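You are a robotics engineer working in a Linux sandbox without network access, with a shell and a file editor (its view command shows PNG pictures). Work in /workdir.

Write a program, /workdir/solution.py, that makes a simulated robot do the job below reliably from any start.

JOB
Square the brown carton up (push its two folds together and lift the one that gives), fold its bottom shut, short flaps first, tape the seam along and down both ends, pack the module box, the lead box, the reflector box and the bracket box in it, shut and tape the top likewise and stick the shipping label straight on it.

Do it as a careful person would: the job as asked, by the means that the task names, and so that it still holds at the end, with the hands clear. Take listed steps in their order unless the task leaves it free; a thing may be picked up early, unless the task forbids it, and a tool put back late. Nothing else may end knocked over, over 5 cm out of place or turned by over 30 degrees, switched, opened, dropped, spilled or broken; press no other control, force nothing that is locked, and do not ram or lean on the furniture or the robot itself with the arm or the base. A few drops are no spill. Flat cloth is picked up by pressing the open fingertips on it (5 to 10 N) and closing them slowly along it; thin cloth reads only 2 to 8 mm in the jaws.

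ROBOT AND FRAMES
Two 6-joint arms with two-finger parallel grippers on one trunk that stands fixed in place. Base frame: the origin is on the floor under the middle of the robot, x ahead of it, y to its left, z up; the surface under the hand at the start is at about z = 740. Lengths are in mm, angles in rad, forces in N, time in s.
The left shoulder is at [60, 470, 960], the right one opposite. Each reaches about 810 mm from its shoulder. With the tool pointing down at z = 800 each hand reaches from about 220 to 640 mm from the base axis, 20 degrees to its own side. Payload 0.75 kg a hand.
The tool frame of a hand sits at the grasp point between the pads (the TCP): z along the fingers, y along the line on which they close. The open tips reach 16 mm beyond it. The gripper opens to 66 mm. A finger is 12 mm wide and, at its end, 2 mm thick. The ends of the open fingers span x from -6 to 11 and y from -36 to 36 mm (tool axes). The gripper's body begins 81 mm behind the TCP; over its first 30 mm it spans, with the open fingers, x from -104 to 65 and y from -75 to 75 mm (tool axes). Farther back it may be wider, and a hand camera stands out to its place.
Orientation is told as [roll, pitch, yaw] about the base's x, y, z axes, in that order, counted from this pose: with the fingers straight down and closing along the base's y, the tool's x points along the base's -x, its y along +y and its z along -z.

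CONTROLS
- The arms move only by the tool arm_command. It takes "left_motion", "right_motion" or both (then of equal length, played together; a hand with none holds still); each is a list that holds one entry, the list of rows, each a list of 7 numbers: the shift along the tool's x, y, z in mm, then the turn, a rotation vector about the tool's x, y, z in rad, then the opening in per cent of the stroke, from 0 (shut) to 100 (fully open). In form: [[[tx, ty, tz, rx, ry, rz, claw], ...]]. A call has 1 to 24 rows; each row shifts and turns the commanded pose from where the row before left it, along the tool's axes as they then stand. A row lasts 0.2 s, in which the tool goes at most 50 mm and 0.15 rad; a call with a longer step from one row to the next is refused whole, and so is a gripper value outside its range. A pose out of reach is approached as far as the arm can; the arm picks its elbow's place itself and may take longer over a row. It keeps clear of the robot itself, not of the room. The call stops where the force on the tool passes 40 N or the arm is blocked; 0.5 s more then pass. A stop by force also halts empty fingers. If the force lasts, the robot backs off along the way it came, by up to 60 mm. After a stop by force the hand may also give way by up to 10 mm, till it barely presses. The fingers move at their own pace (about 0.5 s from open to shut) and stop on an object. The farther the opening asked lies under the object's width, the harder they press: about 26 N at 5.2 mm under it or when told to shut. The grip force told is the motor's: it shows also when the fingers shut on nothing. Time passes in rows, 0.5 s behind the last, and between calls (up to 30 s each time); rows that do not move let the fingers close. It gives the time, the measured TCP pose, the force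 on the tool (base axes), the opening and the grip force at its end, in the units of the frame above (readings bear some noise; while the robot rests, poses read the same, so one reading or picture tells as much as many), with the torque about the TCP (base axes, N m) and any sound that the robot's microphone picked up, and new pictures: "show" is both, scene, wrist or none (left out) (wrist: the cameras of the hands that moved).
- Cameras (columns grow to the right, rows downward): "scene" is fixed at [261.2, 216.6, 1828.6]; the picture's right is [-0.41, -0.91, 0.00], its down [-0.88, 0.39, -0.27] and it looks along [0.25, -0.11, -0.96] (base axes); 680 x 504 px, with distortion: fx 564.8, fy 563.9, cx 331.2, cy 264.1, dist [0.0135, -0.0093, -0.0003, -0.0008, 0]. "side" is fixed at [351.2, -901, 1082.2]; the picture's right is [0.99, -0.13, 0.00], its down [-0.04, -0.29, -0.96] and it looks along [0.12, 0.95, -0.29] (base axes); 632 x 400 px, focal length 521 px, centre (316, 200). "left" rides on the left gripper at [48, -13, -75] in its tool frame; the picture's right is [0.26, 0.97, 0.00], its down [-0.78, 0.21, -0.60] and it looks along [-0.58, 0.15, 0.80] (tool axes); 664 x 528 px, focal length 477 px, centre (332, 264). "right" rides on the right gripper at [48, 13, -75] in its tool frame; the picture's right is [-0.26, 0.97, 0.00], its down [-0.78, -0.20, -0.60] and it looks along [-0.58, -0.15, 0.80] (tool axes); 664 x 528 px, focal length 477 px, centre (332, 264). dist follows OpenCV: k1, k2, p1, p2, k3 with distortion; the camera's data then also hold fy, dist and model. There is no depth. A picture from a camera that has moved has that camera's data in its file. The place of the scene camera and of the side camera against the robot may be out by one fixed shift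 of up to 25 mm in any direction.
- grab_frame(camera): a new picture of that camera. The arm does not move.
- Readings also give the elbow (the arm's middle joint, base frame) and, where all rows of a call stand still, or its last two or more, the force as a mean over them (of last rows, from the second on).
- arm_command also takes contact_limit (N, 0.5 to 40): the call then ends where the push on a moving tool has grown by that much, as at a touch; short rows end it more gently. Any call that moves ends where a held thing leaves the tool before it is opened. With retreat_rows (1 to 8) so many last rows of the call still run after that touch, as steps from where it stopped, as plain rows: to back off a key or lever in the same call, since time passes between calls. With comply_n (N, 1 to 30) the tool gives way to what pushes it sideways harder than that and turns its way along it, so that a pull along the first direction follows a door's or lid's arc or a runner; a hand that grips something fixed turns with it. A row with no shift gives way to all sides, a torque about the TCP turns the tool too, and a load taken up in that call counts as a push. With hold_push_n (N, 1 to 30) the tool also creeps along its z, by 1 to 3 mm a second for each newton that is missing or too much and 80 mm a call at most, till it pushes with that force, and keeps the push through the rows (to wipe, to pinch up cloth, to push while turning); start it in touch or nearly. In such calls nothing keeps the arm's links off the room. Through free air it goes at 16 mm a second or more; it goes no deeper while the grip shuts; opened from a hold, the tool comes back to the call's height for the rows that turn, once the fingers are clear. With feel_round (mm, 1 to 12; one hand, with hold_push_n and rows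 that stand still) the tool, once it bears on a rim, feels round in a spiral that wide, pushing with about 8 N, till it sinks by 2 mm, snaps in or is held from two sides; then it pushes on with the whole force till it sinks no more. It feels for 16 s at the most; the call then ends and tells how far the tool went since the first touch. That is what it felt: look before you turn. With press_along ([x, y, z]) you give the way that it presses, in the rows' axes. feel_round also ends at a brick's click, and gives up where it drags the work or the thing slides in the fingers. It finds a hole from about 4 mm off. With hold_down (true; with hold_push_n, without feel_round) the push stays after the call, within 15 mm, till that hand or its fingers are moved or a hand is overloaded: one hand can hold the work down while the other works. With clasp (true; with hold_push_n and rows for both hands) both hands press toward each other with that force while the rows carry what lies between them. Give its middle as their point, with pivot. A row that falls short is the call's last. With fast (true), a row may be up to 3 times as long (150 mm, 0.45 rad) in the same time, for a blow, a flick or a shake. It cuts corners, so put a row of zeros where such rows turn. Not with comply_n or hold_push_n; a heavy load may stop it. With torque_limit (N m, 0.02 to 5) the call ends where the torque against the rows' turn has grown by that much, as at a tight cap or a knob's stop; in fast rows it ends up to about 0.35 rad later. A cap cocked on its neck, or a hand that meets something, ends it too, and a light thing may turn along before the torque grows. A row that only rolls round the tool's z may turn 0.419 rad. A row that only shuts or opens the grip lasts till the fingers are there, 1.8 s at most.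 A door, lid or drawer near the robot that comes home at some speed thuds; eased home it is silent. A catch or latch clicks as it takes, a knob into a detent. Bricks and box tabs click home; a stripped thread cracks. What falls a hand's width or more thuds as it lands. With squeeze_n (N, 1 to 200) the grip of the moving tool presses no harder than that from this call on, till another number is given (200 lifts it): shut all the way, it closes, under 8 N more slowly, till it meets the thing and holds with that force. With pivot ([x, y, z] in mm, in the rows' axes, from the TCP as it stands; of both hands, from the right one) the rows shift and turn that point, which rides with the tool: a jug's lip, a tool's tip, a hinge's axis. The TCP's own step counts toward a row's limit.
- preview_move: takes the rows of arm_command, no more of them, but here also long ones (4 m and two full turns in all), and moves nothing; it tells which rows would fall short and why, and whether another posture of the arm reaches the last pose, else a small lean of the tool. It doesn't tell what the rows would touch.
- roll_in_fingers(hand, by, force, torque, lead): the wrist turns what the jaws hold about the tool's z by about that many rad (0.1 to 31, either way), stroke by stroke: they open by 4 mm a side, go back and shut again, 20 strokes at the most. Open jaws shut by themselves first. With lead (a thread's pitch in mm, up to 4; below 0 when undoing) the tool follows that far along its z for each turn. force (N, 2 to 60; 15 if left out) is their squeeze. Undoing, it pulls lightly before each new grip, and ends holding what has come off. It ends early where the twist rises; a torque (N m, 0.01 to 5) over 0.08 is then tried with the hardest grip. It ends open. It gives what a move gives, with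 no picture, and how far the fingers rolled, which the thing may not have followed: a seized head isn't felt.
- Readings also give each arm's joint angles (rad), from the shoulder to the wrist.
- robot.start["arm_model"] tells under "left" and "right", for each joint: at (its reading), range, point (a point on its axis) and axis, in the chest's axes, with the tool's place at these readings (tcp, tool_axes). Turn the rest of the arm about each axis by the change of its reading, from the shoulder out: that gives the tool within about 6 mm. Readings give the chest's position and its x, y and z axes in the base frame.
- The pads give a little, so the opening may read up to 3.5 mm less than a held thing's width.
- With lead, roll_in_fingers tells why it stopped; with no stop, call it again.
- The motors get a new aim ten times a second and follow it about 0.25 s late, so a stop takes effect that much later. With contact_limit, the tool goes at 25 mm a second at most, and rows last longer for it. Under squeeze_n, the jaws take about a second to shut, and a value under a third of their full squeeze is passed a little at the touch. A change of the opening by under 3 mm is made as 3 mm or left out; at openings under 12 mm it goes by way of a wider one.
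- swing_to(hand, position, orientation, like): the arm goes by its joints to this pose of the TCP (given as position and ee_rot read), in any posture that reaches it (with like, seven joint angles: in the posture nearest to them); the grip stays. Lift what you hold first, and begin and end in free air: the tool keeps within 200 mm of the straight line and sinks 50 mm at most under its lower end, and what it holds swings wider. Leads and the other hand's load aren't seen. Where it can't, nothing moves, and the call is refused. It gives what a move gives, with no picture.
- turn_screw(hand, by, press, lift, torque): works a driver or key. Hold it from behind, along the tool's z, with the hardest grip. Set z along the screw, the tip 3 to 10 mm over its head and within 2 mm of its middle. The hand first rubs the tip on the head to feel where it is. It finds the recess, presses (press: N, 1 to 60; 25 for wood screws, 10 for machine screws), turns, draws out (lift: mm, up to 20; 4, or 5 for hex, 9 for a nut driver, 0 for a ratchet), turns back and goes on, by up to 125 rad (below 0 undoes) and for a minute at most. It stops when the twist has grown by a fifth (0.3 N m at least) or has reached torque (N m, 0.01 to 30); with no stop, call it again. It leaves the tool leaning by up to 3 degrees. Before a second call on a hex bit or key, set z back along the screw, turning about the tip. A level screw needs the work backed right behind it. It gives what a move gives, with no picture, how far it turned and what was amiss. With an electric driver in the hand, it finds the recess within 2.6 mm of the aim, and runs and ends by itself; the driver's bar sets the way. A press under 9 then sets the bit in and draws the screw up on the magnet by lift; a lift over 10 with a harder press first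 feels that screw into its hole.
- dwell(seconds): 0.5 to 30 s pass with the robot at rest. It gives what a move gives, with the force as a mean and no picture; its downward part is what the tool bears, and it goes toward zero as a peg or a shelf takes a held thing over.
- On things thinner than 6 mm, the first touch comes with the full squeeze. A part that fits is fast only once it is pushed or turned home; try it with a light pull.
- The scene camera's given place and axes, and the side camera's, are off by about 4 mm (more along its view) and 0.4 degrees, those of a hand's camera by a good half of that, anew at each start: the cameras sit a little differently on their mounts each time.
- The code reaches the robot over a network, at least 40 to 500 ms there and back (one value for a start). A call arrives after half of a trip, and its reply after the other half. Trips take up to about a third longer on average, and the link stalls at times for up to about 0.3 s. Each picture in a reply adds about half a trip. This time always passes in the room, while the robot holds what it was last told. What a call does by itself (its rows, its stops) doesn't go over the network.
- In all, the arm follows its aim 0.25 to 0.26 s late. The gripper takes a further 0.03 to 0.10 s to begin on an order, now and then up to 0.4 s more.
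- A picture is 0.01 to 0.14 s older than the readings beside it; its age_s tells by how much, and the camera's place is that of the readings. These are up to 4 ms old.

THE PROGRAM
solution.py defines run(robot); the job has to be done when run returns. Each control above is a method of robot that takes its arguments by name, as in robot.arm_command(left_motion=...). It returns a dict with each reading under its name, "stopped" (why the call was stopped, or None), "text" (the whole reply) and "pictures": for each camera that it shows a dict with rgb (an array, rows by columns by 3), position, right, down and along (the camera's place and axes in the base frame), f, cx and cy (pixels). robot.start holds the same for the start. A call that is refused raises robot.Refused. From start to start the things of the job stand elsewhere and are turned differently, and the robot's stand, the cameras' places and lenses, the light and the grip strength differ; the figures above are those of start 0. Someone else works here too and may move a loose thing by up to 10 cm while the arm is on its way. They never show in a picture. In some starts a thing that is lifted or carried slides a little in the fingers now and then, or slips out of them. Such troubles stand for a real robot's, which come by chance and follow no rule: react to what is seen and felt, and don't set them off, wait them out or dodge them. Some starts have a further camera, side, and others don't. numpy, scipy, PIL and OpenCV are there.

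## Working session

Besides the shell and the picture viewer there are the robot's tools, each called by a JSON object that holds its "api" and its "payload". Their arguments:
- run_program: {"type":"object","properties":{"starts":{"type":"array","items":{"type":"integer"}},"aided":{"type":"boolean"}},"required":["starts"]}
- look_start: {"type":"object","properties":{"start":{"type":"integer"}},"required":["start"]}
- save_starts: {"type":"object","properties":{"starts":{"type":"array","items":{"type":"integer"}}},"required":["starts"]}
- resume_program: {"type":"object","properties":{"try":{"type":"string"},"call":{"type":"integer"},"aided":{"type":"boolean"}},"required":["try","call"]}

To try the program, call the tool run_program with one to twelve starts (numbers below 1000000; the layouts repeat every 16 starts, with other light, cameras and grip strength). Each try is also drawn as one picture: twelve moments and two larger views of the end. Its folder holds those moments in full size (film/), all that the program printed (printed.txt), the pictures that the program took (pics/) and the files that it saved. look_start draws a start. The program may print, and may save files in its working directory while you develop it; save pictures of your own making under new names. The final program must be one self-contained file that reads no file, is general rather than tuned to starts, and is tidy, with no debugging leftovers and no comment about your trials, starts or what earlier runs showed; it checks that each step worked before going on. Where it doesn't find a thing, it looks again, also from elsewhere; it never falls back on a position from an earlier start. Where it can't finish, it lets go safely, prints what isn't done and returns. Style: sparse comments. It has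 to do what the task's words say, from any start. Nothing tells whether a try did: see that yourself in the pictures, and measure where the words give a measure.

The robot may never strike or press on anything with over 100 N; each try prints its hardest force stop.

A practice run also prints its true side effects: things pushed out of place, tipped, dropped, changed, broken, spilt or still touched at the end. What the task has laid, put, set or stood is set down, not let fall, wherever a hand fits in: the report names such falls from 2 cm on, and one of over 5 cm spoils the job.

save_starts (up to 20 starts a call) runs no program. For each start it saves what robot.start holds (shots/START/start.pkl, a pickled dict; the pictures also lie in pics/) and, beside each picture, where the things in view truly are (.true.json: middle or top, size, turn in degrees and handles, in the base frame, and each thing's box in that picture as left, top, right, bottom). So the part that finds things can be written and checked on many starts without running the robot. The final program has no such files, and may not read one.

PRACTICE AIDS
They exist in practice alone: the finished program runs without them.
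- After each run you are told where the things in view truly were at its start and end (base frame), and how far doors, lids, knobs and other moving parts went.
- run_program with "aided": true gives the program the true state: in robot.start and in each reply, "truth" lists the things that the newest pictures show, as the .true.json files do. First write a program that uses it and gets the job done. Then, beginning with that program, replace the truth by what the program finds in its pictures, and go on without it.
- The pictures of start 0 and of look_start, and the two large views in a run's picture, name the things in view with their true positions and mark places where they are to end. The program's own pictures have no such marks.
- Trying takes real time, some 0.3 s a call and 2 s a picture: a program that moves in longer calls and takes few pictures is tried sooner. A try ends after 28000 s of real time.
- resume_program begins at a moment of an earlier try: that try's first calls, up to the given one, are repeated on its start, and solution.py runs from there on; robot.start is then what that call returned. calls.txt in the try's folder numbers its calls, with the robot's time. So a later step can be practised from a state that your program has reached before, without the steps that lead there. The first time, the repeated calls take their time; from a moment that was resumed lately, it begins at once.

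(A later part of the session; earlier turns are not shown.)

View /workdir/tmp/m.png

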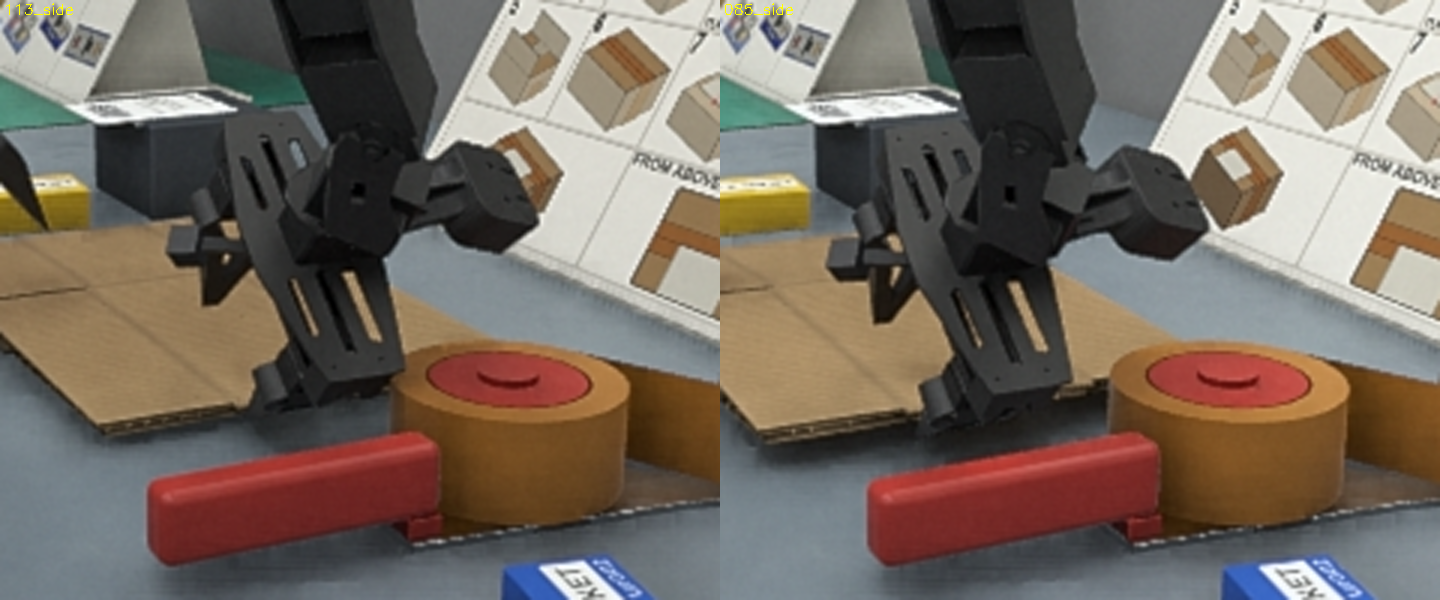

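```bash
cd /workdir && ls && wc -l src/*.py && cat build.sh
```

```text
__pycache__
build.sh
pics
runs
shots
solution.py
src
start0
tmp
  350 src/a_core.py
   90 src/b_vision.py
  158 src/c_calib.py
  182 src/d_room.py
   75 src/dev.py
  103 src/e_square.py
   45 src/kin.py
 1003 total
#!/bin/bash
# usage: build.sh [extra dev file]
cd /workdir; cat src/[a-z]_*.py > solution.py
if [ -n "$1" ]; then cat src/dev.py "$@" >> solution.py; fi
python3 -m py_compile solution.py
```

```bash
cd /workdir && cat src/a_core.py
```

```text
"""Squares up, tapes, packs, shuts and labels the shipping carton with two soft arms."""
import cv2
import numpy as np
from scipy.ndimage import gaussian_filter1d
from scipy.optimize import least_squares
from scipy.spatial.transform import Rotation

TABLE = 740.0
EX, EY, EZ = np.eye(3)
DOWN = np.diag([-1.0, 1.0, -1.0])
rad = np.radians


class Failed(Exception):
    """A step could not be done."""


# ---------------------------------------------------------------- geometry

def vec(*values):
    return np.array(values, float)


def unit(v):
    return np.asarray(v, float) / np.linalg.norm(v)


def wrap(angle, period=2 * np.pi):
    return (angle + period / 2) % period - period / 2


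def rot_x(a):
    c, s = np.cos(a), np.sin(a)
    return np.array([[1, 0, 0], [0, c, -s], [0, s, c]])


def rot_y(a):
    c, s = np.cos(a), np.sin(a)
    return np.array([[c, 0, s], [0, 1, 0], [-s, 0, c]])


def rot_z(a):
    c, s = np.cos(a), np.sin(a)
    return np.array([[c, -s, 0], [s, c, 0], [0, 0, 1]])


def from_rotvec(v):
    return cv2.Rodrigues(np.array(v, float))[0]


def to_rotvec(R):
    return Rotation.from_matrix(R).as_rotvec()


def pose(p=(0, 0, 0), R=np.eye(3)):
    T = np.eye(4)
    T[:3, :3], T[:3, 3] = R, p
    return T


def inv(T):
    return pose(-T[:3, :3].T @ T[:3, 3], T[:3, :3].T)


def apply(T, points):
    return np.asarray(points, float) @ T[:3, :3].T + T[:3, 3]


def shifted(T, d):
    return pose(T[:3, 3] + d, T[:3, :3])


def nudged(T, x):
    """T moved by x[:3] and turned about its own origin by x[3:], both in base axes."""
    return pose(T[:3, 3] + x[:3], from_rotvec(x[3:6]) @ T[:3, :3])


def planar(x, y, yaw, z=TABLE):
    return pose((x, y, z), rot_z(yaw))


def heading(T):
    return np.arctan2(T[1, 0], T[0, 0])


def blend(A, B, t):
    turn = to_rotvec(A[:3, :3].T @ B[:3, :3])
    return pose(A[:3, 3] + t * (B[:3, 3] - A[:3, 3]), A[:3, :3] @ from_rotvec(t * turn))


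def apart(A, B):
    return np.linalg.norm(A[:3, 3] - B[:3, 3]), np.linalg.norm(to_rotvec(A[:3, :3].T @ B[:3, :3]))


def tool_axes(along, across):
    """Tool orientation with the fingers along `along`, closing as near along `across` as can be."""
    z = unit(along)
    x = unit(np.cross(across, z))
    return np.column_stack([x, np.cross(z, x), z])


def line(A, B, step=20.0, turn=0.09):
    """Poses from A (left out) to B."""
    d, a = apart(A, B)
    n = max(1, int(np.ceil(max(d / step, a / turn))))
    return [blend(A, B, (k + 1) / n) for k in range(n)]


def through(poses, step=20.0, turn=0.09):
    return [T for A, B in zip(poses, poses[1:]) for T in line(A, B, step, turn)]


# ---------------------------------------------------------------- arms

UPPER, FORE, HAND, CRANK = 305.9, 300.0, 199.7, 0.1974
LOW = vec(-3.054, -1.815, 0.035, -3.054, -1.832, -3.054)
HIGH = vec(3.054, 1.221, 3.106, 3.054, 2.199, 3.054)
STROKE = 66.0
# mass (kg) of upper arm, forearm, wrist and hand
MASSES = (0.8, 0.85, 0.15, 0.75)
# joint stiffness in N m per rad
STIFFNESS = vec(155, 210, 300, 80, 120, 30)


def margin(q):
    return min((q - LOW).min(), (HIGH - q).min())


class Arm:
    """Kinematics of one arm, its calibration, and what it was last told."""

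    def __init__(self, name, start):
        self.name = name
        self.side = 1 if name == "left" else -1
        model = start["arm_model"][name]
        self.shoulder = vec(*model["point"][1]) + start["chest position"]
        self.calibrate(np.zeros(18))
        self.read(start)
        self.q = np.delete(model["at"], 2)
        self.aim, self.way, self.trim = self.q.copy(), np.zeros(6), np.zeros(6)
        self.told = self.forward(self.q)
        self.claw = 100.0
        self.mount = inv(self.told) @ camera_pose(start["pictures"][name])

    def calibrate(self, x):
        """x: joint zeros, shift and turn of the arm's foot, shift and turn of its camera."""
        self.zero = x[:6]
        self.foot = pose(self.shoulder + x[6:9], from_rotvec(x[9:12])) @ pose(-self.shoulder)
        self.lens = pose(x[12:15], from_rotvec(x[15:18]))

    def read(self, reply):
        self.q = np.delete(reply[self.name + "_joint angles"], 2)
        R = Rotation.from_euler("xyz", reply[self.name + "_ee_rot"]).as_matrix() @ DOWN
        for q in self.backward(pose(reply[self.name + "_position"], R)):
            if np.abs(wrap(q - self.q)).max() < 0.05:
                self.q = self.q + wrap(q - self.q)
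        self.width = reply[self.name + "_gripper_width"]

    def links(self, q):
        """Joint axes, elbow, wrist and tool orientation of the nominal arm."""
        m = -self.side
        A = rot_z(m * q[0])
        B = A @ rot_y(q[1] + q[2])
        C = B @ rot_z(m * q[3])
        R = C @ rot_y(q[4]) @ rot_z(m * q[5])
        elbow = self.shoulder + UPPER * (A @ rot_y(q[1] + CRANK))[:, 2]
        axes = np.array([m * EZ, A[:, 1], A[:, 1], m * B[:, 2], C[:, 1], m * R[:, 2]])
        return axes, elbow, elbow + FORE * B[:, 2], R

    def forward(self, q):
        _, _, wrist, R = self.links(q)
        return pose(wrist + HAND * R[:, 2], R)

    def backward(self, T):
        m = -self.side
        d = T[:3, 3] - HAND * T[:3, 2] - self.shoulder
        c = (d @ d - UPPER ** 2 - FORE ** 2) / (2 * UPPER * FORE)
        if abs(c) > 1:
            return []
        bend = np.arccos(c)
        lean = np.arctan2(np.hypot(d[0], d[1]), d[2]) - np.arctan2(FORE * np.sin(bend), UPPER + FORE * c)
        yaw = np.arctan2(d[1], d[0])
        M = (rot_z(yaw) @ rot_y(lean + bend)).T @ T[:3, :3]
        return [vec(m * yaw, lean - CRANK, bend + CRANK, m * np.arctan2(s * M[1, 2], s * M[0, 2]),
                    s * np.arccos(np.clip(M[2, 2], -1, 1)), m * np.arctan2(s * M[2, 1], -s * M[2, 0]))
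                for s in (1, -1)]

    def place(self, q=None):
        """True pose of the tool at these joint readings."""
        return self.foot @ self.forward((self.q if q is None else q) + self.zero)

    def goal(self):
        return self.place(self.aim)

    def postures(self, T):
        return [q - self.zero for q in self.backward(inv(self.foot) @ T)]

    def solve(self, T, near):
        """The joint readings for a true pose that go on from `near`; None if out of reach."""
        found = [near + wrap(q - near) for q in self.postures(T)]
        return min(found, key=lambda q: np.abs(q - near).sum()) if found else None

    def torque(self, q, force, point, first=5):
        """Joint torques (N m) from a force at a point carried by joint `first`."""
        axes, elbow, wrist, _ = self.links(q)
        centres = np.array([self.shoulder, self.shoulder, elbow, wrist, wrist, wrist])
        t = (axes * np.cross(point - centres, force)).sum(1) / 1000
        t[first + 1:] = 0
        return t

    def lag(self, q, way):
        """How far each joint rests from its command, by gravity and by friction against `way`."""
        _, elbow, wrist, R = self.links(q)
        centres = (0.3 * self.shoulder + 0.7 * elbow, 0.4 * elbow + 0.6 * wrist,
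                   wrist + 40 * R[:, 2], wrist + R @ (-12, 0, 100))
        t = sum(self.torque(q, -9.81 * m * EZ, c, j) for m, c, j in zip(MASSES, centres, (1, 2, 4, 5)))
        sag = vec(0, 0.23 + 0.145 * t[1], 0.25, 0.57 * t[3], 0.47 * t[4], 0)
        return rad(sag - way * vec(0.19, 0.51 + 0.078 * t[1], 0.52, 0.2, 0.25, 0.22))

    def command_for(self, q, load=()):
        """Takes q as the next aim and gives the pose to tell; load lists (force, point in the tool)."""
        self.way = np.clip(self.way + (q - self.aim) / rad(0.07), -1, 1)
        self.aim = q
        T = self.forward(q)
        bend = sum(self.torque(q, f, apply(T, p)) for f, p in load) / STIFFNESS
        told = q - self.lag(q, self.way) - bend + self.trim
        return np.clip(told, LOW + vec(0, 0, CRANK + 0.03, 0, 0, 0), HIGH)


def camera_pose(picture):
    return pose(picture["position"], Rotation.from_matrix(
        np.column_stack([picture["right"], picture["down"], picture["along"]])).as_matrix())


class Rig:
    """Moves the arms along true poses and takes calibrated pictures."""

    def __init__(self, robot):
        self.robot = robot
        self.left, self.right = Arm("left", robot.start), Arm("right", robot.start)
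        self.arms = (self.left, self.right)
        self.loads = {arm.name: () for arm in self.arms}
        self.scene_error = np.zeros(6)
        self.white = {}

    def call(self, name, **arguments):
        reply = getattr(self.robot, name)(**arguments)
        if "left_position" in reply:
            for arm in self.arms:
                arm.read(reply)
        return reply

    def swing(self, arm, q):
        """A move through free air to these joint readings."""
        before = arm.aim, arm.way, arm.trim
        arm.trim = np.zeros(6)
        told = arm.command_for(q, self.loads[arm.name])
        T = arm.forward(told)
        try:
            reply = self.call("swing_to", hand=arm.name, position=T[:3, 3].tolist(),
                              orientation=Rotation.from_matrix(T[:3, :3] @ DOWN).as_euler("xyz").tolist(),
                              like=np.insert(told, 2, 0).tolist())
        except self.robot.Refused:
            arm.aim, arm.way, arm.trim = before
            return False
        arm.told = T
        if reply["stopped"]:
            self.resume(arm)
        return not reply["stopped"]

    def resume(self, arm):
        """After a stop, the command lies where the tool has got to."""
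        arm.aim, arm.way, arm.trim = arm.q.copy(), np.zeros(6), np.zeros(6)
        arm.told = arm.forward(arm.q)

    def play(self, paths, claws=None, loads=None, **options):
        """Plays true poses, a row each, on one arm or both. claws and loads go by arm and row."""
        n = max(len(path) for path in paths.values())
        told = {}
        for arm, path in paths.items():
            qs = [arm.aim]
            for T in list(path) + [path[-1]] * (n - len(path)):
                q = arm.solve(T, qs[-1])
                if q is None or margin(q) < -0.03:
                    raise Failed(f"the {arm.name} hand cannot reach {T[:3, 3].round()}")
                qs.append(q)
            told[arm] = qs[1:]
        for arm, qs in told.items():
            extra = (loads or {}).get(arm, [()] * n)
            told[arm] = [arm.forward(arm.command_for(q, tuple(self.loads[arm.name]) + tuple(e)))
                         for q, e in zip(qs, extra)]
        rows = {arm: [] for arm in paths}
        for k in range(n):
            steps = [apart(arm.told, told[arm][k]) for arm in paths]
            parts = max(1, int(np.ceil(max(max(d / 48, a / 0.145) for d, a in steps))))
            for arm in paths:
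                begin = arm.told
                if claws and arm in claws:
                    arm.claw = float(claws[arm][min(k, len(claws[arm]) - 1)])
                for j in range(parts):
                    T = blend(begin, told[arm][k], (j + 1) / parts)
                    D = inv(arm.told) @ T
                    rows[arm].append([*D[:3, 3].tolist(), *to_rotvec(D[:3, :3]).tolist(), arm.claw])
                    arm.told = T
        total = len(next(iter(rows.values())))
        size = int(np.ceil(total / np.ceil(total / 24)))
        for k in range(0, total, size):
            reply = self.call("arm_command", **{arm.name + "_motion": [r[k:k + size]] for arm, r in rows.items()},
                              **options)
            if reply["stopped"]:
                print("stopped:", reply["stopped"])
                for arm in paths:
                    self.resume(arm)
                return False
        return True

    def move(self, arm, *poses, step=25.0, turn=0.1, claw=None):
        path = through([arm.goal(), *poses], step, turn)
        return self.play({arm: path}, None if claw is None else {arm: [claw]})

    def grip(self, arm, opening, **options):
        """Opens or shuts the fingers to so many mm and gives the width they come to."""
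        arm.claw = float(np.clip(100 * opening / STROKE, 0, 100))
        self.call("arm_command", **{arm.name + "_motion": [[[0, 0, 0, 0, 0, 0, arm.claw]] * 3]}, **options)
        return arm.width

    def settle(self, *arms, within=1.5, rounds=3):
        """Trims the commands till the free arms rest on their aims."""
        for _ in range(rounds):
            off = [arm for arm in arms if apart(arm.place(), arm.goal())[0] > within]
            if not off:
                break
            for arm in off:
                error = arm.aim - arm.q
                arm.trim = arm.trim + np.clip(error, -0.06, 0.06) * np.abs(arm.way)
                arm.way = np.where(np.abs(error) > rad(0.04), np.sign(error), arm.way)
            self.play({arm: [arm.goal()] for arm in off})

    def look(self, arm=None):
        """A picture from an arm's camera or, with no arm, from the scene camera."""
        name = arm.name if arm else "scene"
        picture = self.call("grab_frame", camera=name)["pictures"][name]
        view = View(picture, self.white.get(name))
        if arm:
            view.q = arm.solve(arm.foot @ view.T @ inv(arm.mount), arm.q)
            view.q = arm.q if view.q is None else view.q + arm.zero
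            view.T = arm.place(view.q) @ arm.lens @ arm.mount
        else:
            view.T = nudged(view.T, self.scene_error)
        return view
```

```bash
cd /workdir && cat src/b_vision.py src/c_calib.py
```

```text
# ---------------------------------------------------------------- pictures

class View:
    """A picture with its camera."""

    def __init__(self, picture, white=None):
        self.rgb = np.asarray(picture["rgb"], np.float32) * (np.float32(1) if white is None else np.float32(white))
        self.T = camera_pose(picture)
        self.focal = vec(picture["f"], picture.get("fy", picture["f"]))
        self.centre = vec(picture["cx"], picture["cy"])
        self.dist = picture.get("dist")
        self.q = None

    def project(self, points, T=None):
        Q = apply(inv(self.T if T is None else T), points)
        u = Q[..., :2] / np.maximum(Q[..., 2:], 1.0)
        if self.dist is not None:
            k1, k2, p1, p2, k3 = self.dist
            x, y = u[..., :1], u[..., 1:]
            r = np.minimum(x * x + y * y, 1.5)
            u = u * (1 + r * (k1 + r * (k2 + r * k3))) + np.concatenate(
                [2 * p1 * x * y + p2 * (r + 2 * x * x), p1 * (r + 2 * y * y) + 2 * p2 * x * y], -1)
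        return u * self.focal + self.centre

    def rays(self, pixels):
        u = (np.asarray(pixels, float) - self.centre) / self.focal
        if self.dist is not None:
            u = cv2.undistortPoints(u.reshape(-1, 1, 2), np.eye(3), np.asarray(self.dist, float)).reshape(u.shape)
        return np.concatenate([u, np.ones_like(u[..., :1])], -1) @ self.T[:3, :3].T

    def on_plane(self, pixels, z):
        d = self.rays(pixels)
        return self.T[:3, 3] + d * (z - self.T[2, 3]) / d[..., 2:]

    def sample(self, image, pixels, outside=0):
        g = np.clip(pixels, -9, 9000).astype(np.float32)
        return cv2.remap(image, g[..., 0], g[..., 1], cv2.INTER_LINEAR, borderValue=outside)

    def flatten(self, frame, xs, ys, image=None):
        """The picture as it falls on the frame's xy plane; rows go with xs, columns with ys."""
        X, Y = np.meshgrid(xs, ys, indexing="ij")
        return self.sample(self.rgb if image is None else image,
                           self.project(apply(frame, np.stack([X, Y, 0 * X], -1))))

    def warmth(self):
        return (self.rgb[..., 0] - self.rgb[..., 2]) / (self.rgb.sum(2) + 40)

    def brightness(self):
        return np.log(self.rgb.sum(2) + 30)

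    def fingers(self):
        """Where the robot's own dark parts fill the picture."""
        dark = (self.rgb.sum(2) < 190) & (np.abs(self.warmth()) < 0.1)
        dark = cv2.morphologyEx(dark.astype(np.uint8), cv2.MORPH_OPEN, np.ones((15, 15)))
        return cv2.dilate(dark, np.ones((9, 9))).astype(np.float32)


def outline(segments, spacing):
    """Points, directions and kinds along (from, to, kind) segments."""
    P, D, K = [], [], []
    for a, b, kind in segments:
        a, b = vec(*a), vec(*b)
        n = max(2, int(np.linalg.norm(b - a) / spacing) + 1)
        P.append(np.linspace(a, b, n))
        D += [unit(b - a)] * n
        K += [kind] * n
    return np.vstack(P), np.array(D), np.array(K)


def search(view, T, P, D, reach, score, hidden):
    """Seeks the best score across each point's line. Gives which were found, where, and the normals."""
    u = view.project(P, T)
    t = view.project(P + D, T) - u
    t /= np.linalg.norm(t, axis=1, keepdims=True) + 1e-9
    n = np.column_stack([t[:, 1], -t[:, 0]])
    s = np.arange(-reach - 8, reach + 9)
    grid = u[:, None] + n[:, None] * s[None, :, None]

    def profile(image, outside=0):
        return np.mean([view.sample(image, grid + k * t[:, None], outside) for k in (-3, -1.5, 0, 1.5, 3)], 0)

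    value = score(profile)
    value[cv2.dilate((profile(hidden, 1) > 0).astype(np.uint8), np.ones((1, 5))) > 0] = 0
    value[:, :8] = value[:, -8:] = 0
    i = value.argmax(1).clip(1, len(s) - 2)
    a, b, c = (value[np.arange(len(P)), i + k] for k in (-1, 0, 1))
    offset = s[i] + 0.5 * (a - c) / (a - 2 * b + c - 1e-9)
    return (b > 1) & (a > 0) & (c > 0), u + n * offset[:, None], n


# ---------------------------------------------------------------- calibration on the flat carton

LENGTH, WIDTH, HEIGHT, FLAP = 220.0, 150.0, 101.0, 76.0
RIM, CREASE = 0, 1


def flat_outline():
    """Rims and creases of the flat carton, from the middle of the wall that it lies on."""
    segments = []
    for s in (1, -1):
        for a, b, kind in [((126.5, -250, 11.5), (126.5, -50, 11.5), RIM), ((126.5, -30, 3), (126.5, 100, 3), RIM),
                           ((120, 107.3, 5), (58, 107.3, 5), RIM), ((58, -257, 11.5), (120, -257, 11.5), RIM),
                           ((42, 110, 6), (8, 110, 6), RIM), ((8, -260.4, 11.5), (42, -260.4, 11.5), RIM),
                           ((56, -40, 11), (116, -40, 11), CREASE), ((8, -40, 11), (40, -40, 11), CREASE),
                           ((50.5, -250, 12), (50.5, -50, 12), CREASE), ((47, -30, 11), (47, 100, 7), CREASE)]:
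            a, b = vec(*a) * (s, 1, 1), vec(*b) * (s, 1, 1)
            segments.append((a, b, kind) if s > 0 else (b, a, kind))
    return outline(segments, 14)


FLAT = flat_outline()
FLAT_MIDDLE = vec(0, -75, 8)


def match_flat(view, frame, reaches):
    """Fits the camera to the flat carton at `frame`. Gives the matched points and how well they fit."""
    P, D, kinds = apply(frame, FLAT[0]), FLAT[1] @ frame[:3, :3].T, FLAT[2]
    warmth, brightness, hidden = view.warmth(), view.brightness(), view.fingers()
    blur = np.clip(2.2 * view.focal[0] / np.linalg.norm(view.T[:3, 3] - frame[:3, 3]), 1.5, 3)

    def score(profile):
        rim = gaussian_filter1d(profile(warmth), 1.5, axis=1, order=1) / 0.02
        crease = gaussian_filter1d(profile(brightness), blur, axis=1, order=2) / 0.0008
        return np.where(kinds[:, None] == RIM, rim, crease)

    x = np.zeros(6)
    for reach in reaches:
        ok, found, n = search(view, nudged(view.T, x), P, D, reach, score, hidden)
        ok &= (kinds == RIM) | (reach < 20)
        if ok.sum() < 20:
            return None
        fit = least_squares(lambda v: np.r_[((view.project(P[ok], nudged(view.T, v)) - found[ok]) * n[ok]).sum(1),
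                                            v[:3] / (30 if reach < 20 else 8), v[3:] * 10],
                            x, loss="soft_l1", f_scale=max(1, reach / 10))
        x = fit.x
    good = np.abs(fit.fun[:-6]) < 1.5
    if good.sum() < 70 or good.mean() < 0.75:
        return None
    return FLAT[0][ok][good], found[ok][good], n[ok][good]


def spot_flat(view):
    """The flat carton's frame, roughly, from the scene camera."""
    cell = 4.0
    xs, ys = np.arange(60, 860, cell), np.arange(-560, 560, cell)
    rgb = view.flatten(pose((0, 0, TABLE + 8)), xs, ys)
    total = rgb.sum(2) + 1
    warm = (rgb[..., 0] - rgb[..., 2]) / total
    green = (rgb[..., 1] - rgb[..., 2]) / total
    card = ((warm > 0.11) & (warm < 0.36) & (green > 0.3 * warm) & (green < 0.75 * warm) & (total > 130))
    card = card.astype(np.float32)
    g = np.arange(-62, 63) * cell
    best = (0, None)
    for yaw in rad(np.arange(-44, 45, 2)):
        u = np.abs(g[:, None] * np.cos(yaw) + g[None] * np.sin(yaw))
        v = np.abs(-g[:, None] * np.sin(yaw) + g[None] * np.cos(yaw))
        inner = (u < 126) & (v < 185)
        kernel = (inner * 2.0 - ((u < 146) & (v < 205))).astype(np.float32) / inner.sum()
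        match = cv2.filter2D(card, -1, kernel, borderType=cv2.BORDER_CONSTANT)
        i, j = np.unravel_index(match.argmax(), match.shape)
        if match[i, j] > best[0]:
            best = (match[i, j], planar(xs[i], ys[j], yaw) @ pose((0, -FLAT_MIDDLE[1], 0)))
    return best[1] if best[0] > 0.55 else None


def aim_camera(arm, eye, target, spin):
    """The tool pose that puts the arm's camera at `eye`, looking at `target`."""
    along = unit(target - eye)
    right = unit(np.cross(vec(np.cos(spin), np.sin(spin), 0), along))
    return pose(eye, np.column_stack([right, np.cross(along, right), along])) @ inv(arm.mount)


def survey_postures(arm, frame, count):
    """Postures that show the flat carton and differ as much as they can."""
    rng = np.random.default_rng(1)
    middle = apply(frame, FLAT_MIDDLE)
    found = []
    for _ in range(4000):
        eye = middle + (rng.uniform(-170, 70), arm.side * rng.uniform(-100, 290), rng.uniform(220, 400))
        T = aim_camera(arm, eye, middle, rng.uniform(-np.pi, np.pi))
        if T[2, 3] < 900 or T[2, 2] > -0.45 or np.linalg.norm(eye - middle) < 310:
            continue
        body = apply(T, [(-104, 0, -110), (0, 0, -200), (0, 0, 0)])
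        if body[:, 0].min() < 230 or body[:, 0].max() > middle[0] + 130:
            continue
        found += [q for q in arm.postures(T) if margin(q) > 0.2 and q[2] > 0.55 and abs(q[3]) < 1.45 and q[4] > 0.3]
    if len(found) < count:
        raise Failed("the carton lies out of the hands' sight")
    found = np.array(found)
    scaled = (found - found.mean(0)) / found.std(0)
    chosen = [np.linalg.norm(scaled, axis=1).argmax()]
    while len(chosen) < count:
        chosen.append(np.linalg.norm(scaled[:, None] - scaled[chosen], axis=2).min(1).argmax())
    return sorted(found[chosen], key=lambda q: q[5])


def adjust(rig, scene, shots, frames):
    """Solves for both arms' errors, the scene camera's and the carton's frames from all matches."""
    arm_spread = np.r_[rad([1.2, 1, 1, 3, 3, 4]), [5] * 3, rad([0.6] * 3), [2] * 3, rad([0.3] * 3)]
    spread = np.r_[arm_spread, arm_spread, [14] * 3, rad([0.45] * 3), [300, 300, 1] * len(frames)]

    def unpack(v):
        x = v * spread
        for k, arm in enumerate(rig.arms):
            arm.calibrate(x[18 * k:18 * k + 18])
        return x[36:42], [nudged(F, np.r_[d[:2], 0, 0, 0, d[2]]) for F, d in zip(frames, x[42:].reshape(-1, 3))]

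    def misses(v):
        error, placed = unpack(v)
        out = []
        for arm, view, k, (P, found, n) in shots:
            T = arm.place(view.q) @ arm.lens @ arm.mount if arm else nudged(scene, error)
            out.append(((view.project(apply(placed[k], P), T) - found) * n).sum(1))
        return out

    v = least_squares(lambda v: np.concatenate([0.4 * m for m in misses(v)] + [v]), np.zeros(len(spread)),
                      loss="soft_l1", f_scale=1.0, max_nfev=25).x
    spreads = [float(np.sqrt(np.mean(m ** 2))) for m in misses(v)]
    rig.scene_error, placed = unpack(v)
    return placed, spreads


def park(rig, arm):
    T = pose((210, 660 * arm.side, 1080), DOWN)
    return rig.swing(arm, min(arm.postures(T), key=lambda q: abs(q[3])))


def calibrate(rig):
    """Calibrates arms and cameras on the flat carton and gives its frame."""
    for arm in rig.arms:
        park(rig, arm)
    view = rig.look()
    scene = view.T
    frame = spot_flat(view)
    shots = [(None, view, 0, match_flat(view, frame, (14, 8, 5, 4)))]
    for arm in rig.arms:
        for q in survey_postures(arm, frame, 8):
            if rig.swing(arm, q):
                rig.call("dwell", seconds=0.5)
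                view = rig.look(arm)
                match = match_flat(view, frame, (80, 50, 30, 16, 8, 6))
                if match:
                    shots.append((arm, view, 0, match))
        park(rig, arm)
    (frame,), _ = adjust(rig, scene, shots, [frame])
    return frame
```

```bash
cd /workdir && cat src/d_room.py src/e_square.py
```

```text
# ---------------------------------------------------------------- room to move

class Solid:
    """A box about the origin of T, its upright edges rounded off by `radius`."""

    def __init__(self, T, size, radius=0.0):
        self.T, self.size, self.radius = T, vec(*size), radius

    def distance(self, points):
        d = np.abs(apply(inv(self.T), points)) - self.size / 2
        flat = d[..., :2] + self.radius
        side = np.linalg.norm(np.maximum(flat, 0), axis=-1) + np.minimum(flat.max(-1), 0) - self.radius
        d = np.stack([side, d[..., 2]], -1)
        return np.linalg.norm(np.maximum(d, 0), axis=-1) + np.minimum(d.max(-1), 0)


def block(xs, ys, zs, spacing=22):
    axes = [np.linspace(a, b, 2 + int(abs(b - a) / spacing)) for a, b in (xs, ys, zs)]
    return np.stack(np.meshgrid(*axes), -1).reshape(-1, 3)


BODY = np.vstack([block((-21, 21), (-76, 76), (-98, -75)), block((24, 64), (-24, 24), (-92, -73)),
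                  block((-108, -40), (-22, 22), (-136, -99)), block((-38, 30), (-25, 25), (-215, -110), 35)])
PLATE = Solid(pose((-20, 0, 808)), (400, 1300, 50))
TOP = Solid(pose((600, 0, TABLE - 50)), (1000, 3000, 100))
TIP = vec(3, 0, 16)


def finger_points(opening, beyond=0.0):
    """Points on both fingers, leaving out the last `beyond` mm."""
    points = []
    for back in np.linspace(beyond, 66, 6):
        t = back / 66
        for x in (-3 - 23 * t, 3, 9 + 18 * t):
            for y in (opening / 2 + 8 * t, opening / 2 + 2.5 + 27 * t):
                points += [(x, y, 16 - back), (x, -y, 16 - back)]
    return np.array(points)


def room(poses, points, solids):
    """The least distance between the solids and these points of a tool at these poses."""
    P = np.vstack([apply(T, points) for T in poses])
    return min((solid.distance(P).min() for solid in solids), default=1e3)


def fingertip(frame, point, along, across, tip=TIP):
    """The tool pose that has its tip at a point of the frame."""
    R = tool_axes(along, across)
    return frame @ pose(vec(*point) - R @ tip, R)


def posture_for(arm, poses, near=None):
    """The posture at the first pose from which the arm passes through them all with most to spare."""
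    best = (-1.0, None)
    for first in arm.postures(poses[0]):
        q, spare = first, 1.0
        for T in poses:
            last, q = q, arm.solve(T, q)
            if q is None:
                spare = -1.0
                break
            spare = min(spare, margin(q), 0.6 * (q[2] - 0.33), 0.7 - np.abs(q - last).max(),
                        0.1 + abs(q[4]))
        if near is not None:
            spare -= 0.01 * np.abs(first - near).sum()
        if spare > best[0]:
            best = (spare, first)
    return best


def lean(azimuth, tilt):
    """A direction `tilt` degrees off straight down, toward `azimuth` degrees."""
    a, t = rad(azimuth), rad(tilt)
    return vec(np.sin(t) * np.cos(a), np.sin(t) * np.sin(a), -np.cos(t))


def choose(arm, options, points, solids, enough=20.0):
    """Of (cost, poses, tag) options, the one that the arm passes best: its tag and first posture."""
    ranked = []
    for cost, poses, tag in options:
        clear = min(room(poses, points, solids), room(poses, HAND_POINTS, [PLATE]) - 6)
        if clear > 0:
            ranked.append((cost + 2 * max(0.0, 1 - clear / enough) ** 2, poses, tag))
    best = None
    for cost, poses, tag in sorted(ranked, key=lambda option: option[0]):
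        if best and cost > best[0]:
            break
        spare, q = posture_for(arm, poses[:1] + through(poses, 20, 0.15), arm.aim)
        cost += 3 * max(0.0, 1 - spare / 0.25) ** 2
        if spare > -0.02 and (best is None or cost < best[0]):
            best = (cost, tag, q)
    if best is None:
        raise Failed(f"the {arm.name} hand finds no way to get there")
    return best[1:]


HAND_POINTS = np.vstack([BODY, finger_points(STROKE)])
ROLLER, BLADE, ROLL = vec(142, -50, 0), vec(130.5, -24.5, 0), vec(37, 9.5, 0)
HANDLE = vec(-88.5, -18, 0)


def gun_solids(T):
    return [Solid(T @ pose(ROLL), (106, 106, 58), 53), Solid(T @ pose(HANDLE), (130, 22, 34)),
            Solid(T @ pose(ROLLER), (24, 24, 54), 12), Solid(T @ pose((112, -22, 0), rot_z(-0.9)), (75, 28, 52))]


def arm_solids(arm):
    _, elbow, wrist, _ = arm.links(arm.aim)
    T = arm.goal()
    fore = pose((elbow + wrist) / 2, tool_axes(wrist - elbow, vec(0.3, 1, 0.1)))
    return [Solid(fore, (70, 70, FORE + 50), 30), Solid(T @ pose((0, 0, -25)), (54, arm.width + 56, 82)),
            Solid(T @ pose((0, 0, -86)), (44, 154, 26)), Solid(T @ pose((-22, 0, -105)), (176, 50, 68)),
            Solid(T @ pose((0, 0, -170)), (70, 70, 100), 20)]


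def clearance(arm, q, points, solids):
    """The least room that the hand, what it carries and the forearm have in this posture."""
    _, elbow, wrist, R = arm.links(q + arm.zero)
    P = np.vstack([points @ R.T + wrist + HAND * R[:, 2], np.linspace(elbow, wrist, 7)])
    P = apply(arm.foot, P)
    least = np.min([solid.distance(P) for solid in solids], axis=0)
    return min(least[:-7].min(), least[-7:].min() - 38)


def route(arm, goal, points, solids, want=28.0):
    """Postures that lead to `goal` by straight joint moves with room to spare, or None."""
    def tool(q):
        return arm.forward(q)[:3, 3]

    ends = [(tool(q), min(clearance(arm, q, points, solids), want) - 4) for q in (arm.aim, goal)]

    def free(a, b):
        n = 2 + int(np.abs((b - a) * (620, 620, 500, 200, 250, 110)).sum() / 35)
        for t in sorted(np.linspace(0, 1, n), key=lambda t: abs(t - 0.5)):
            q = a + t * (b - a)
            need = min([want] + [least + 0.15 * np.linalg.norm(tool(q) - p) for p, least in ends])
            if clearance(arm, q, points, solids) < need:
                return False
        return True

    def raised(q, up, back):
        T = shifted(arm.place(q) @ pose((0, 0, -back)), up * EZ)
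        found = arm.solve(T, q)
        return found if found is not None and margin(found) > 0 and found[2] > 0.35 else None

    if free(arm.aim, goal):
        return [goal]
    lifts = [(60, 0), (0, 70), (120, 30), (60, 110), (200, 60), (280, 110)]
    outs = [arm.aim] + [q for q in (raised(arm.aim, *lift) for lift in lifts) if q is not None and free(arm.aim, q)]
    ins = [goal] + [q for q in (raised(goal, *lift) for lift in lifts) if q is not None and free(q, goal)]
    pairs = sorted(((i, j) for i in range(len(outs)) for j in range(len(ins))), key=sum)
    for i, j in pairs[1:]:
        if free(outs[i], ins[j]):
            return [outs[i]] * (i > 0) + [ins[j]] * (j > 0) + [goal]
    rng = np.random.default_rng(0)
    for _ in range(250):
        a, b = outs[rng.integers(len(outs))], ins[rng.integers(len(ins))]
        via = a + rng.uniform(0.2, 0.8, 6) * (b - a) + rng.normal(0, 0.3, 6) - vec(0, 0.3, 0, 0, 0, 0)
        if margin(via) > 0.05 and via[2] > 0.4 and free(a, via) and free(via, b):
            return [a, via, b, goal]
    return None


def travel(rig, arm, goal, solids, carried=()):
    """Takes the arm through free air to a posture."""
    other = rig.right if arm is rig.left else rig.left
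    points = np.vstack([BODY, finger_points(max(arm.width, arm.claw * STROKE / 100)), *carried])
    solids = [*solids, PLATE, TOP, *arm_solids(other)]
    way = route(arm, goal, points, solids) or route(arm, goal, points, solids, 12.0)
    if way is None:
        raise Failed(f"the {arm.name} arm finds no free way")
    for q in way:
        first = arm.aim
        n = int(np.ceil(np.abs((q - first) * (1, 1, 1, 0.6, 0.8, 0.3)).max() / 0.7 - 1e-3))
        for k in range(1, n + 1):
            between = first + (q - first) * k / n
            if k < n and abs(between[4]) < 0.15:
                between[4] = np.copysign(0.15, between[4])
            if not rig.swing(arm, between) and not (k < n and np.allclose(arm.q, arm.aim, atol=0.1)):
                raise Failed(f"the {arm.name} arm cannot swing on")


# ---------------------------------------------------------------- squaring up

LEFT_FOLD, RIGHT_FOLD, RIM_X = LENGTH / 2, -LENGTH / 2 - WIDTH, HEIGHT / 2 + FLAP
SHUT_POINTS = np.vstack([BODY, finger_points(0)])


def press(rig, arm, force, point, rows=2):
    """Has the resting arm bear on what it touches; `force` is what that gives back."""
    rig.loads[arm.name] = [(np.asarray(force, float), point)]
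    return rig.play({arm: [arm.goal()] * rows})


def tip_of(arm, point, frame=np.eye(4)):
    return apply(inv(frame) @ arm.place(), point)


def lower_finger(along, up, opening=STROKE):
    """Orientation and lower fingertip of a hand with one finger above the other."""
    return tool_axes(along, up * EZ), vec(3, -(opening / 2 + 1.3) * up, 16)


def held_at(frame, point, stance):
    R, tip = stance
    return frame @ pose(vec(*point) - R @ tip, R)


def feel_table(rig, frame, spots):
    """The heights at which fingertips read when they rest on the table; spots: {arm: (x, y, stance)}."""
    for z, step in ((8, 12), (-3, 3)):
        rig.play({arm: line(arm.goal(), held_at(frame, (x, y, z), stance), step)
                  for arm, (x, y, stance) in spots.items()})
    rig.play({arm: [arm.goal()] * 2 for arm in spots},
             loads={arm: [[(4 * EZ, spot[2][1])]] * 2 for arm, spot in spots.items()})
    return [tip_of(arm, spot[2][1], frame)[2] for arm, spot in spots.items()]


def plan_fold_grip(job, arm, frames):
    y = LEFT_FOLD if arm.side > 0 else RIGHT_FOLD
    options = []
    for x in (-30, -60, 0, 30, -90):
        for tilt in (14, 5):
            for up in (1, -1):
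                stance = lower_finger(lean(-90 * arm.side, tilt), up, 0)
                poses = [held_at(F, (x, y + arm.side * dy, z), stance) for F, dy, z in
                         [(frames[0], 14, 70), (frames[0], 14, 0), (frames[1], 8, 0), (frames[1], 8, 70)]]
                options.append((abs(x + 30) / 60 + (tilt < 10) * 0.3, poses, (x, y, stance)))
    return choose(arm, options, SHUT_POINTS, job.solids(), 12)


def slide_flat(job, frame, target):
    """Takes the flat carton between the fingertips by its two folds and slides it."""
    rig = job.rig
    grips = {}
    for arm in rig.arms:
        grips[arm], q = plan_fold_grip(job, arm, (frame, target))
        rig.grip(arm, 0)
        travel(rig, arm, q, job.solids())
    heights = feel_table(rig, frame, {arm: (x, y + 14 * arm.side, s) for arm, (x, y, s) in grips.items()})

    def both(frames, out, up):
        return {arm: [held_at(F, (x, y + arm.side * out, z + up), s) for F in frames]
                for (arm, (x, y, s)), z in zip(grips.items(), heights)}

    def go(F, out, up, step):
        rig.play({arm: line(arm.goal(), path[0], step) for arm, path in both([F], out, up).items()})

    go(frame, 14, 1, 3)
    go(frame, -3, 1, 3)
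    rig.play(both(line(frame, target, 6, 0.025), -3, 1))
    go(target, 10, 1, 4)
    go(target, 10, 60, 15)


def plan_pin(job, frame):
    options = []
    for azimuth in (0, -10, -20):
        for tilt in (50, 46):
            for up in (1, -1):
                wide, shut = (lower_finger(lean(azimuth, tilt), up, opening) for opening in (STROKE, 0))
                poses = [held_at(frame, (x, -24, z), stance) for x, z, stance in
                         [(-138, 50, wide), (-138, 0, wide), (-118, 0, wide), (-138, 10, shut), (-112, 2, shut)]]
                options.append(((50 - tilt - azimuth) / 20, poses, (wide, shut)))
    return choose(job.rig.left, options, HAND_POINTS, job.solids())


def swung(angle):
    """How far the right fold has gone when the walls stand at `angle` degrees."""
    return WIDTH * vec(0, np.cos(rad(2)) - np.cos(rad(angle)), np.sin(rad(angle)) - np.sin(rad(2)))


def plan_lift(job, frame):
    options = []
    for x in (-42, -20, -70, -100):
        for azimuth in (90, 75):
            for tilt in (42, 36, 30):
                for up in (1, -1):
                    stance = lower_finger(lean(azimuth, tilt), up)
                    spots = [vec(x, -268, 70), vec(x, -268, 0)] + [(x, -253, 0) + swung(a) for a in (2, 20, 45, 70, 105)]
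                    cost = abs(x + 42) / 80 + abs(azimuth - 90) / 40 + (42 - tilt) / 12
                    options.append((cost, [held_at(frame, s, stance) for s in spots], (x, stance)))
    return choose(job.rig.right, options, HAND_POINTS, job.solids(), 12)
```

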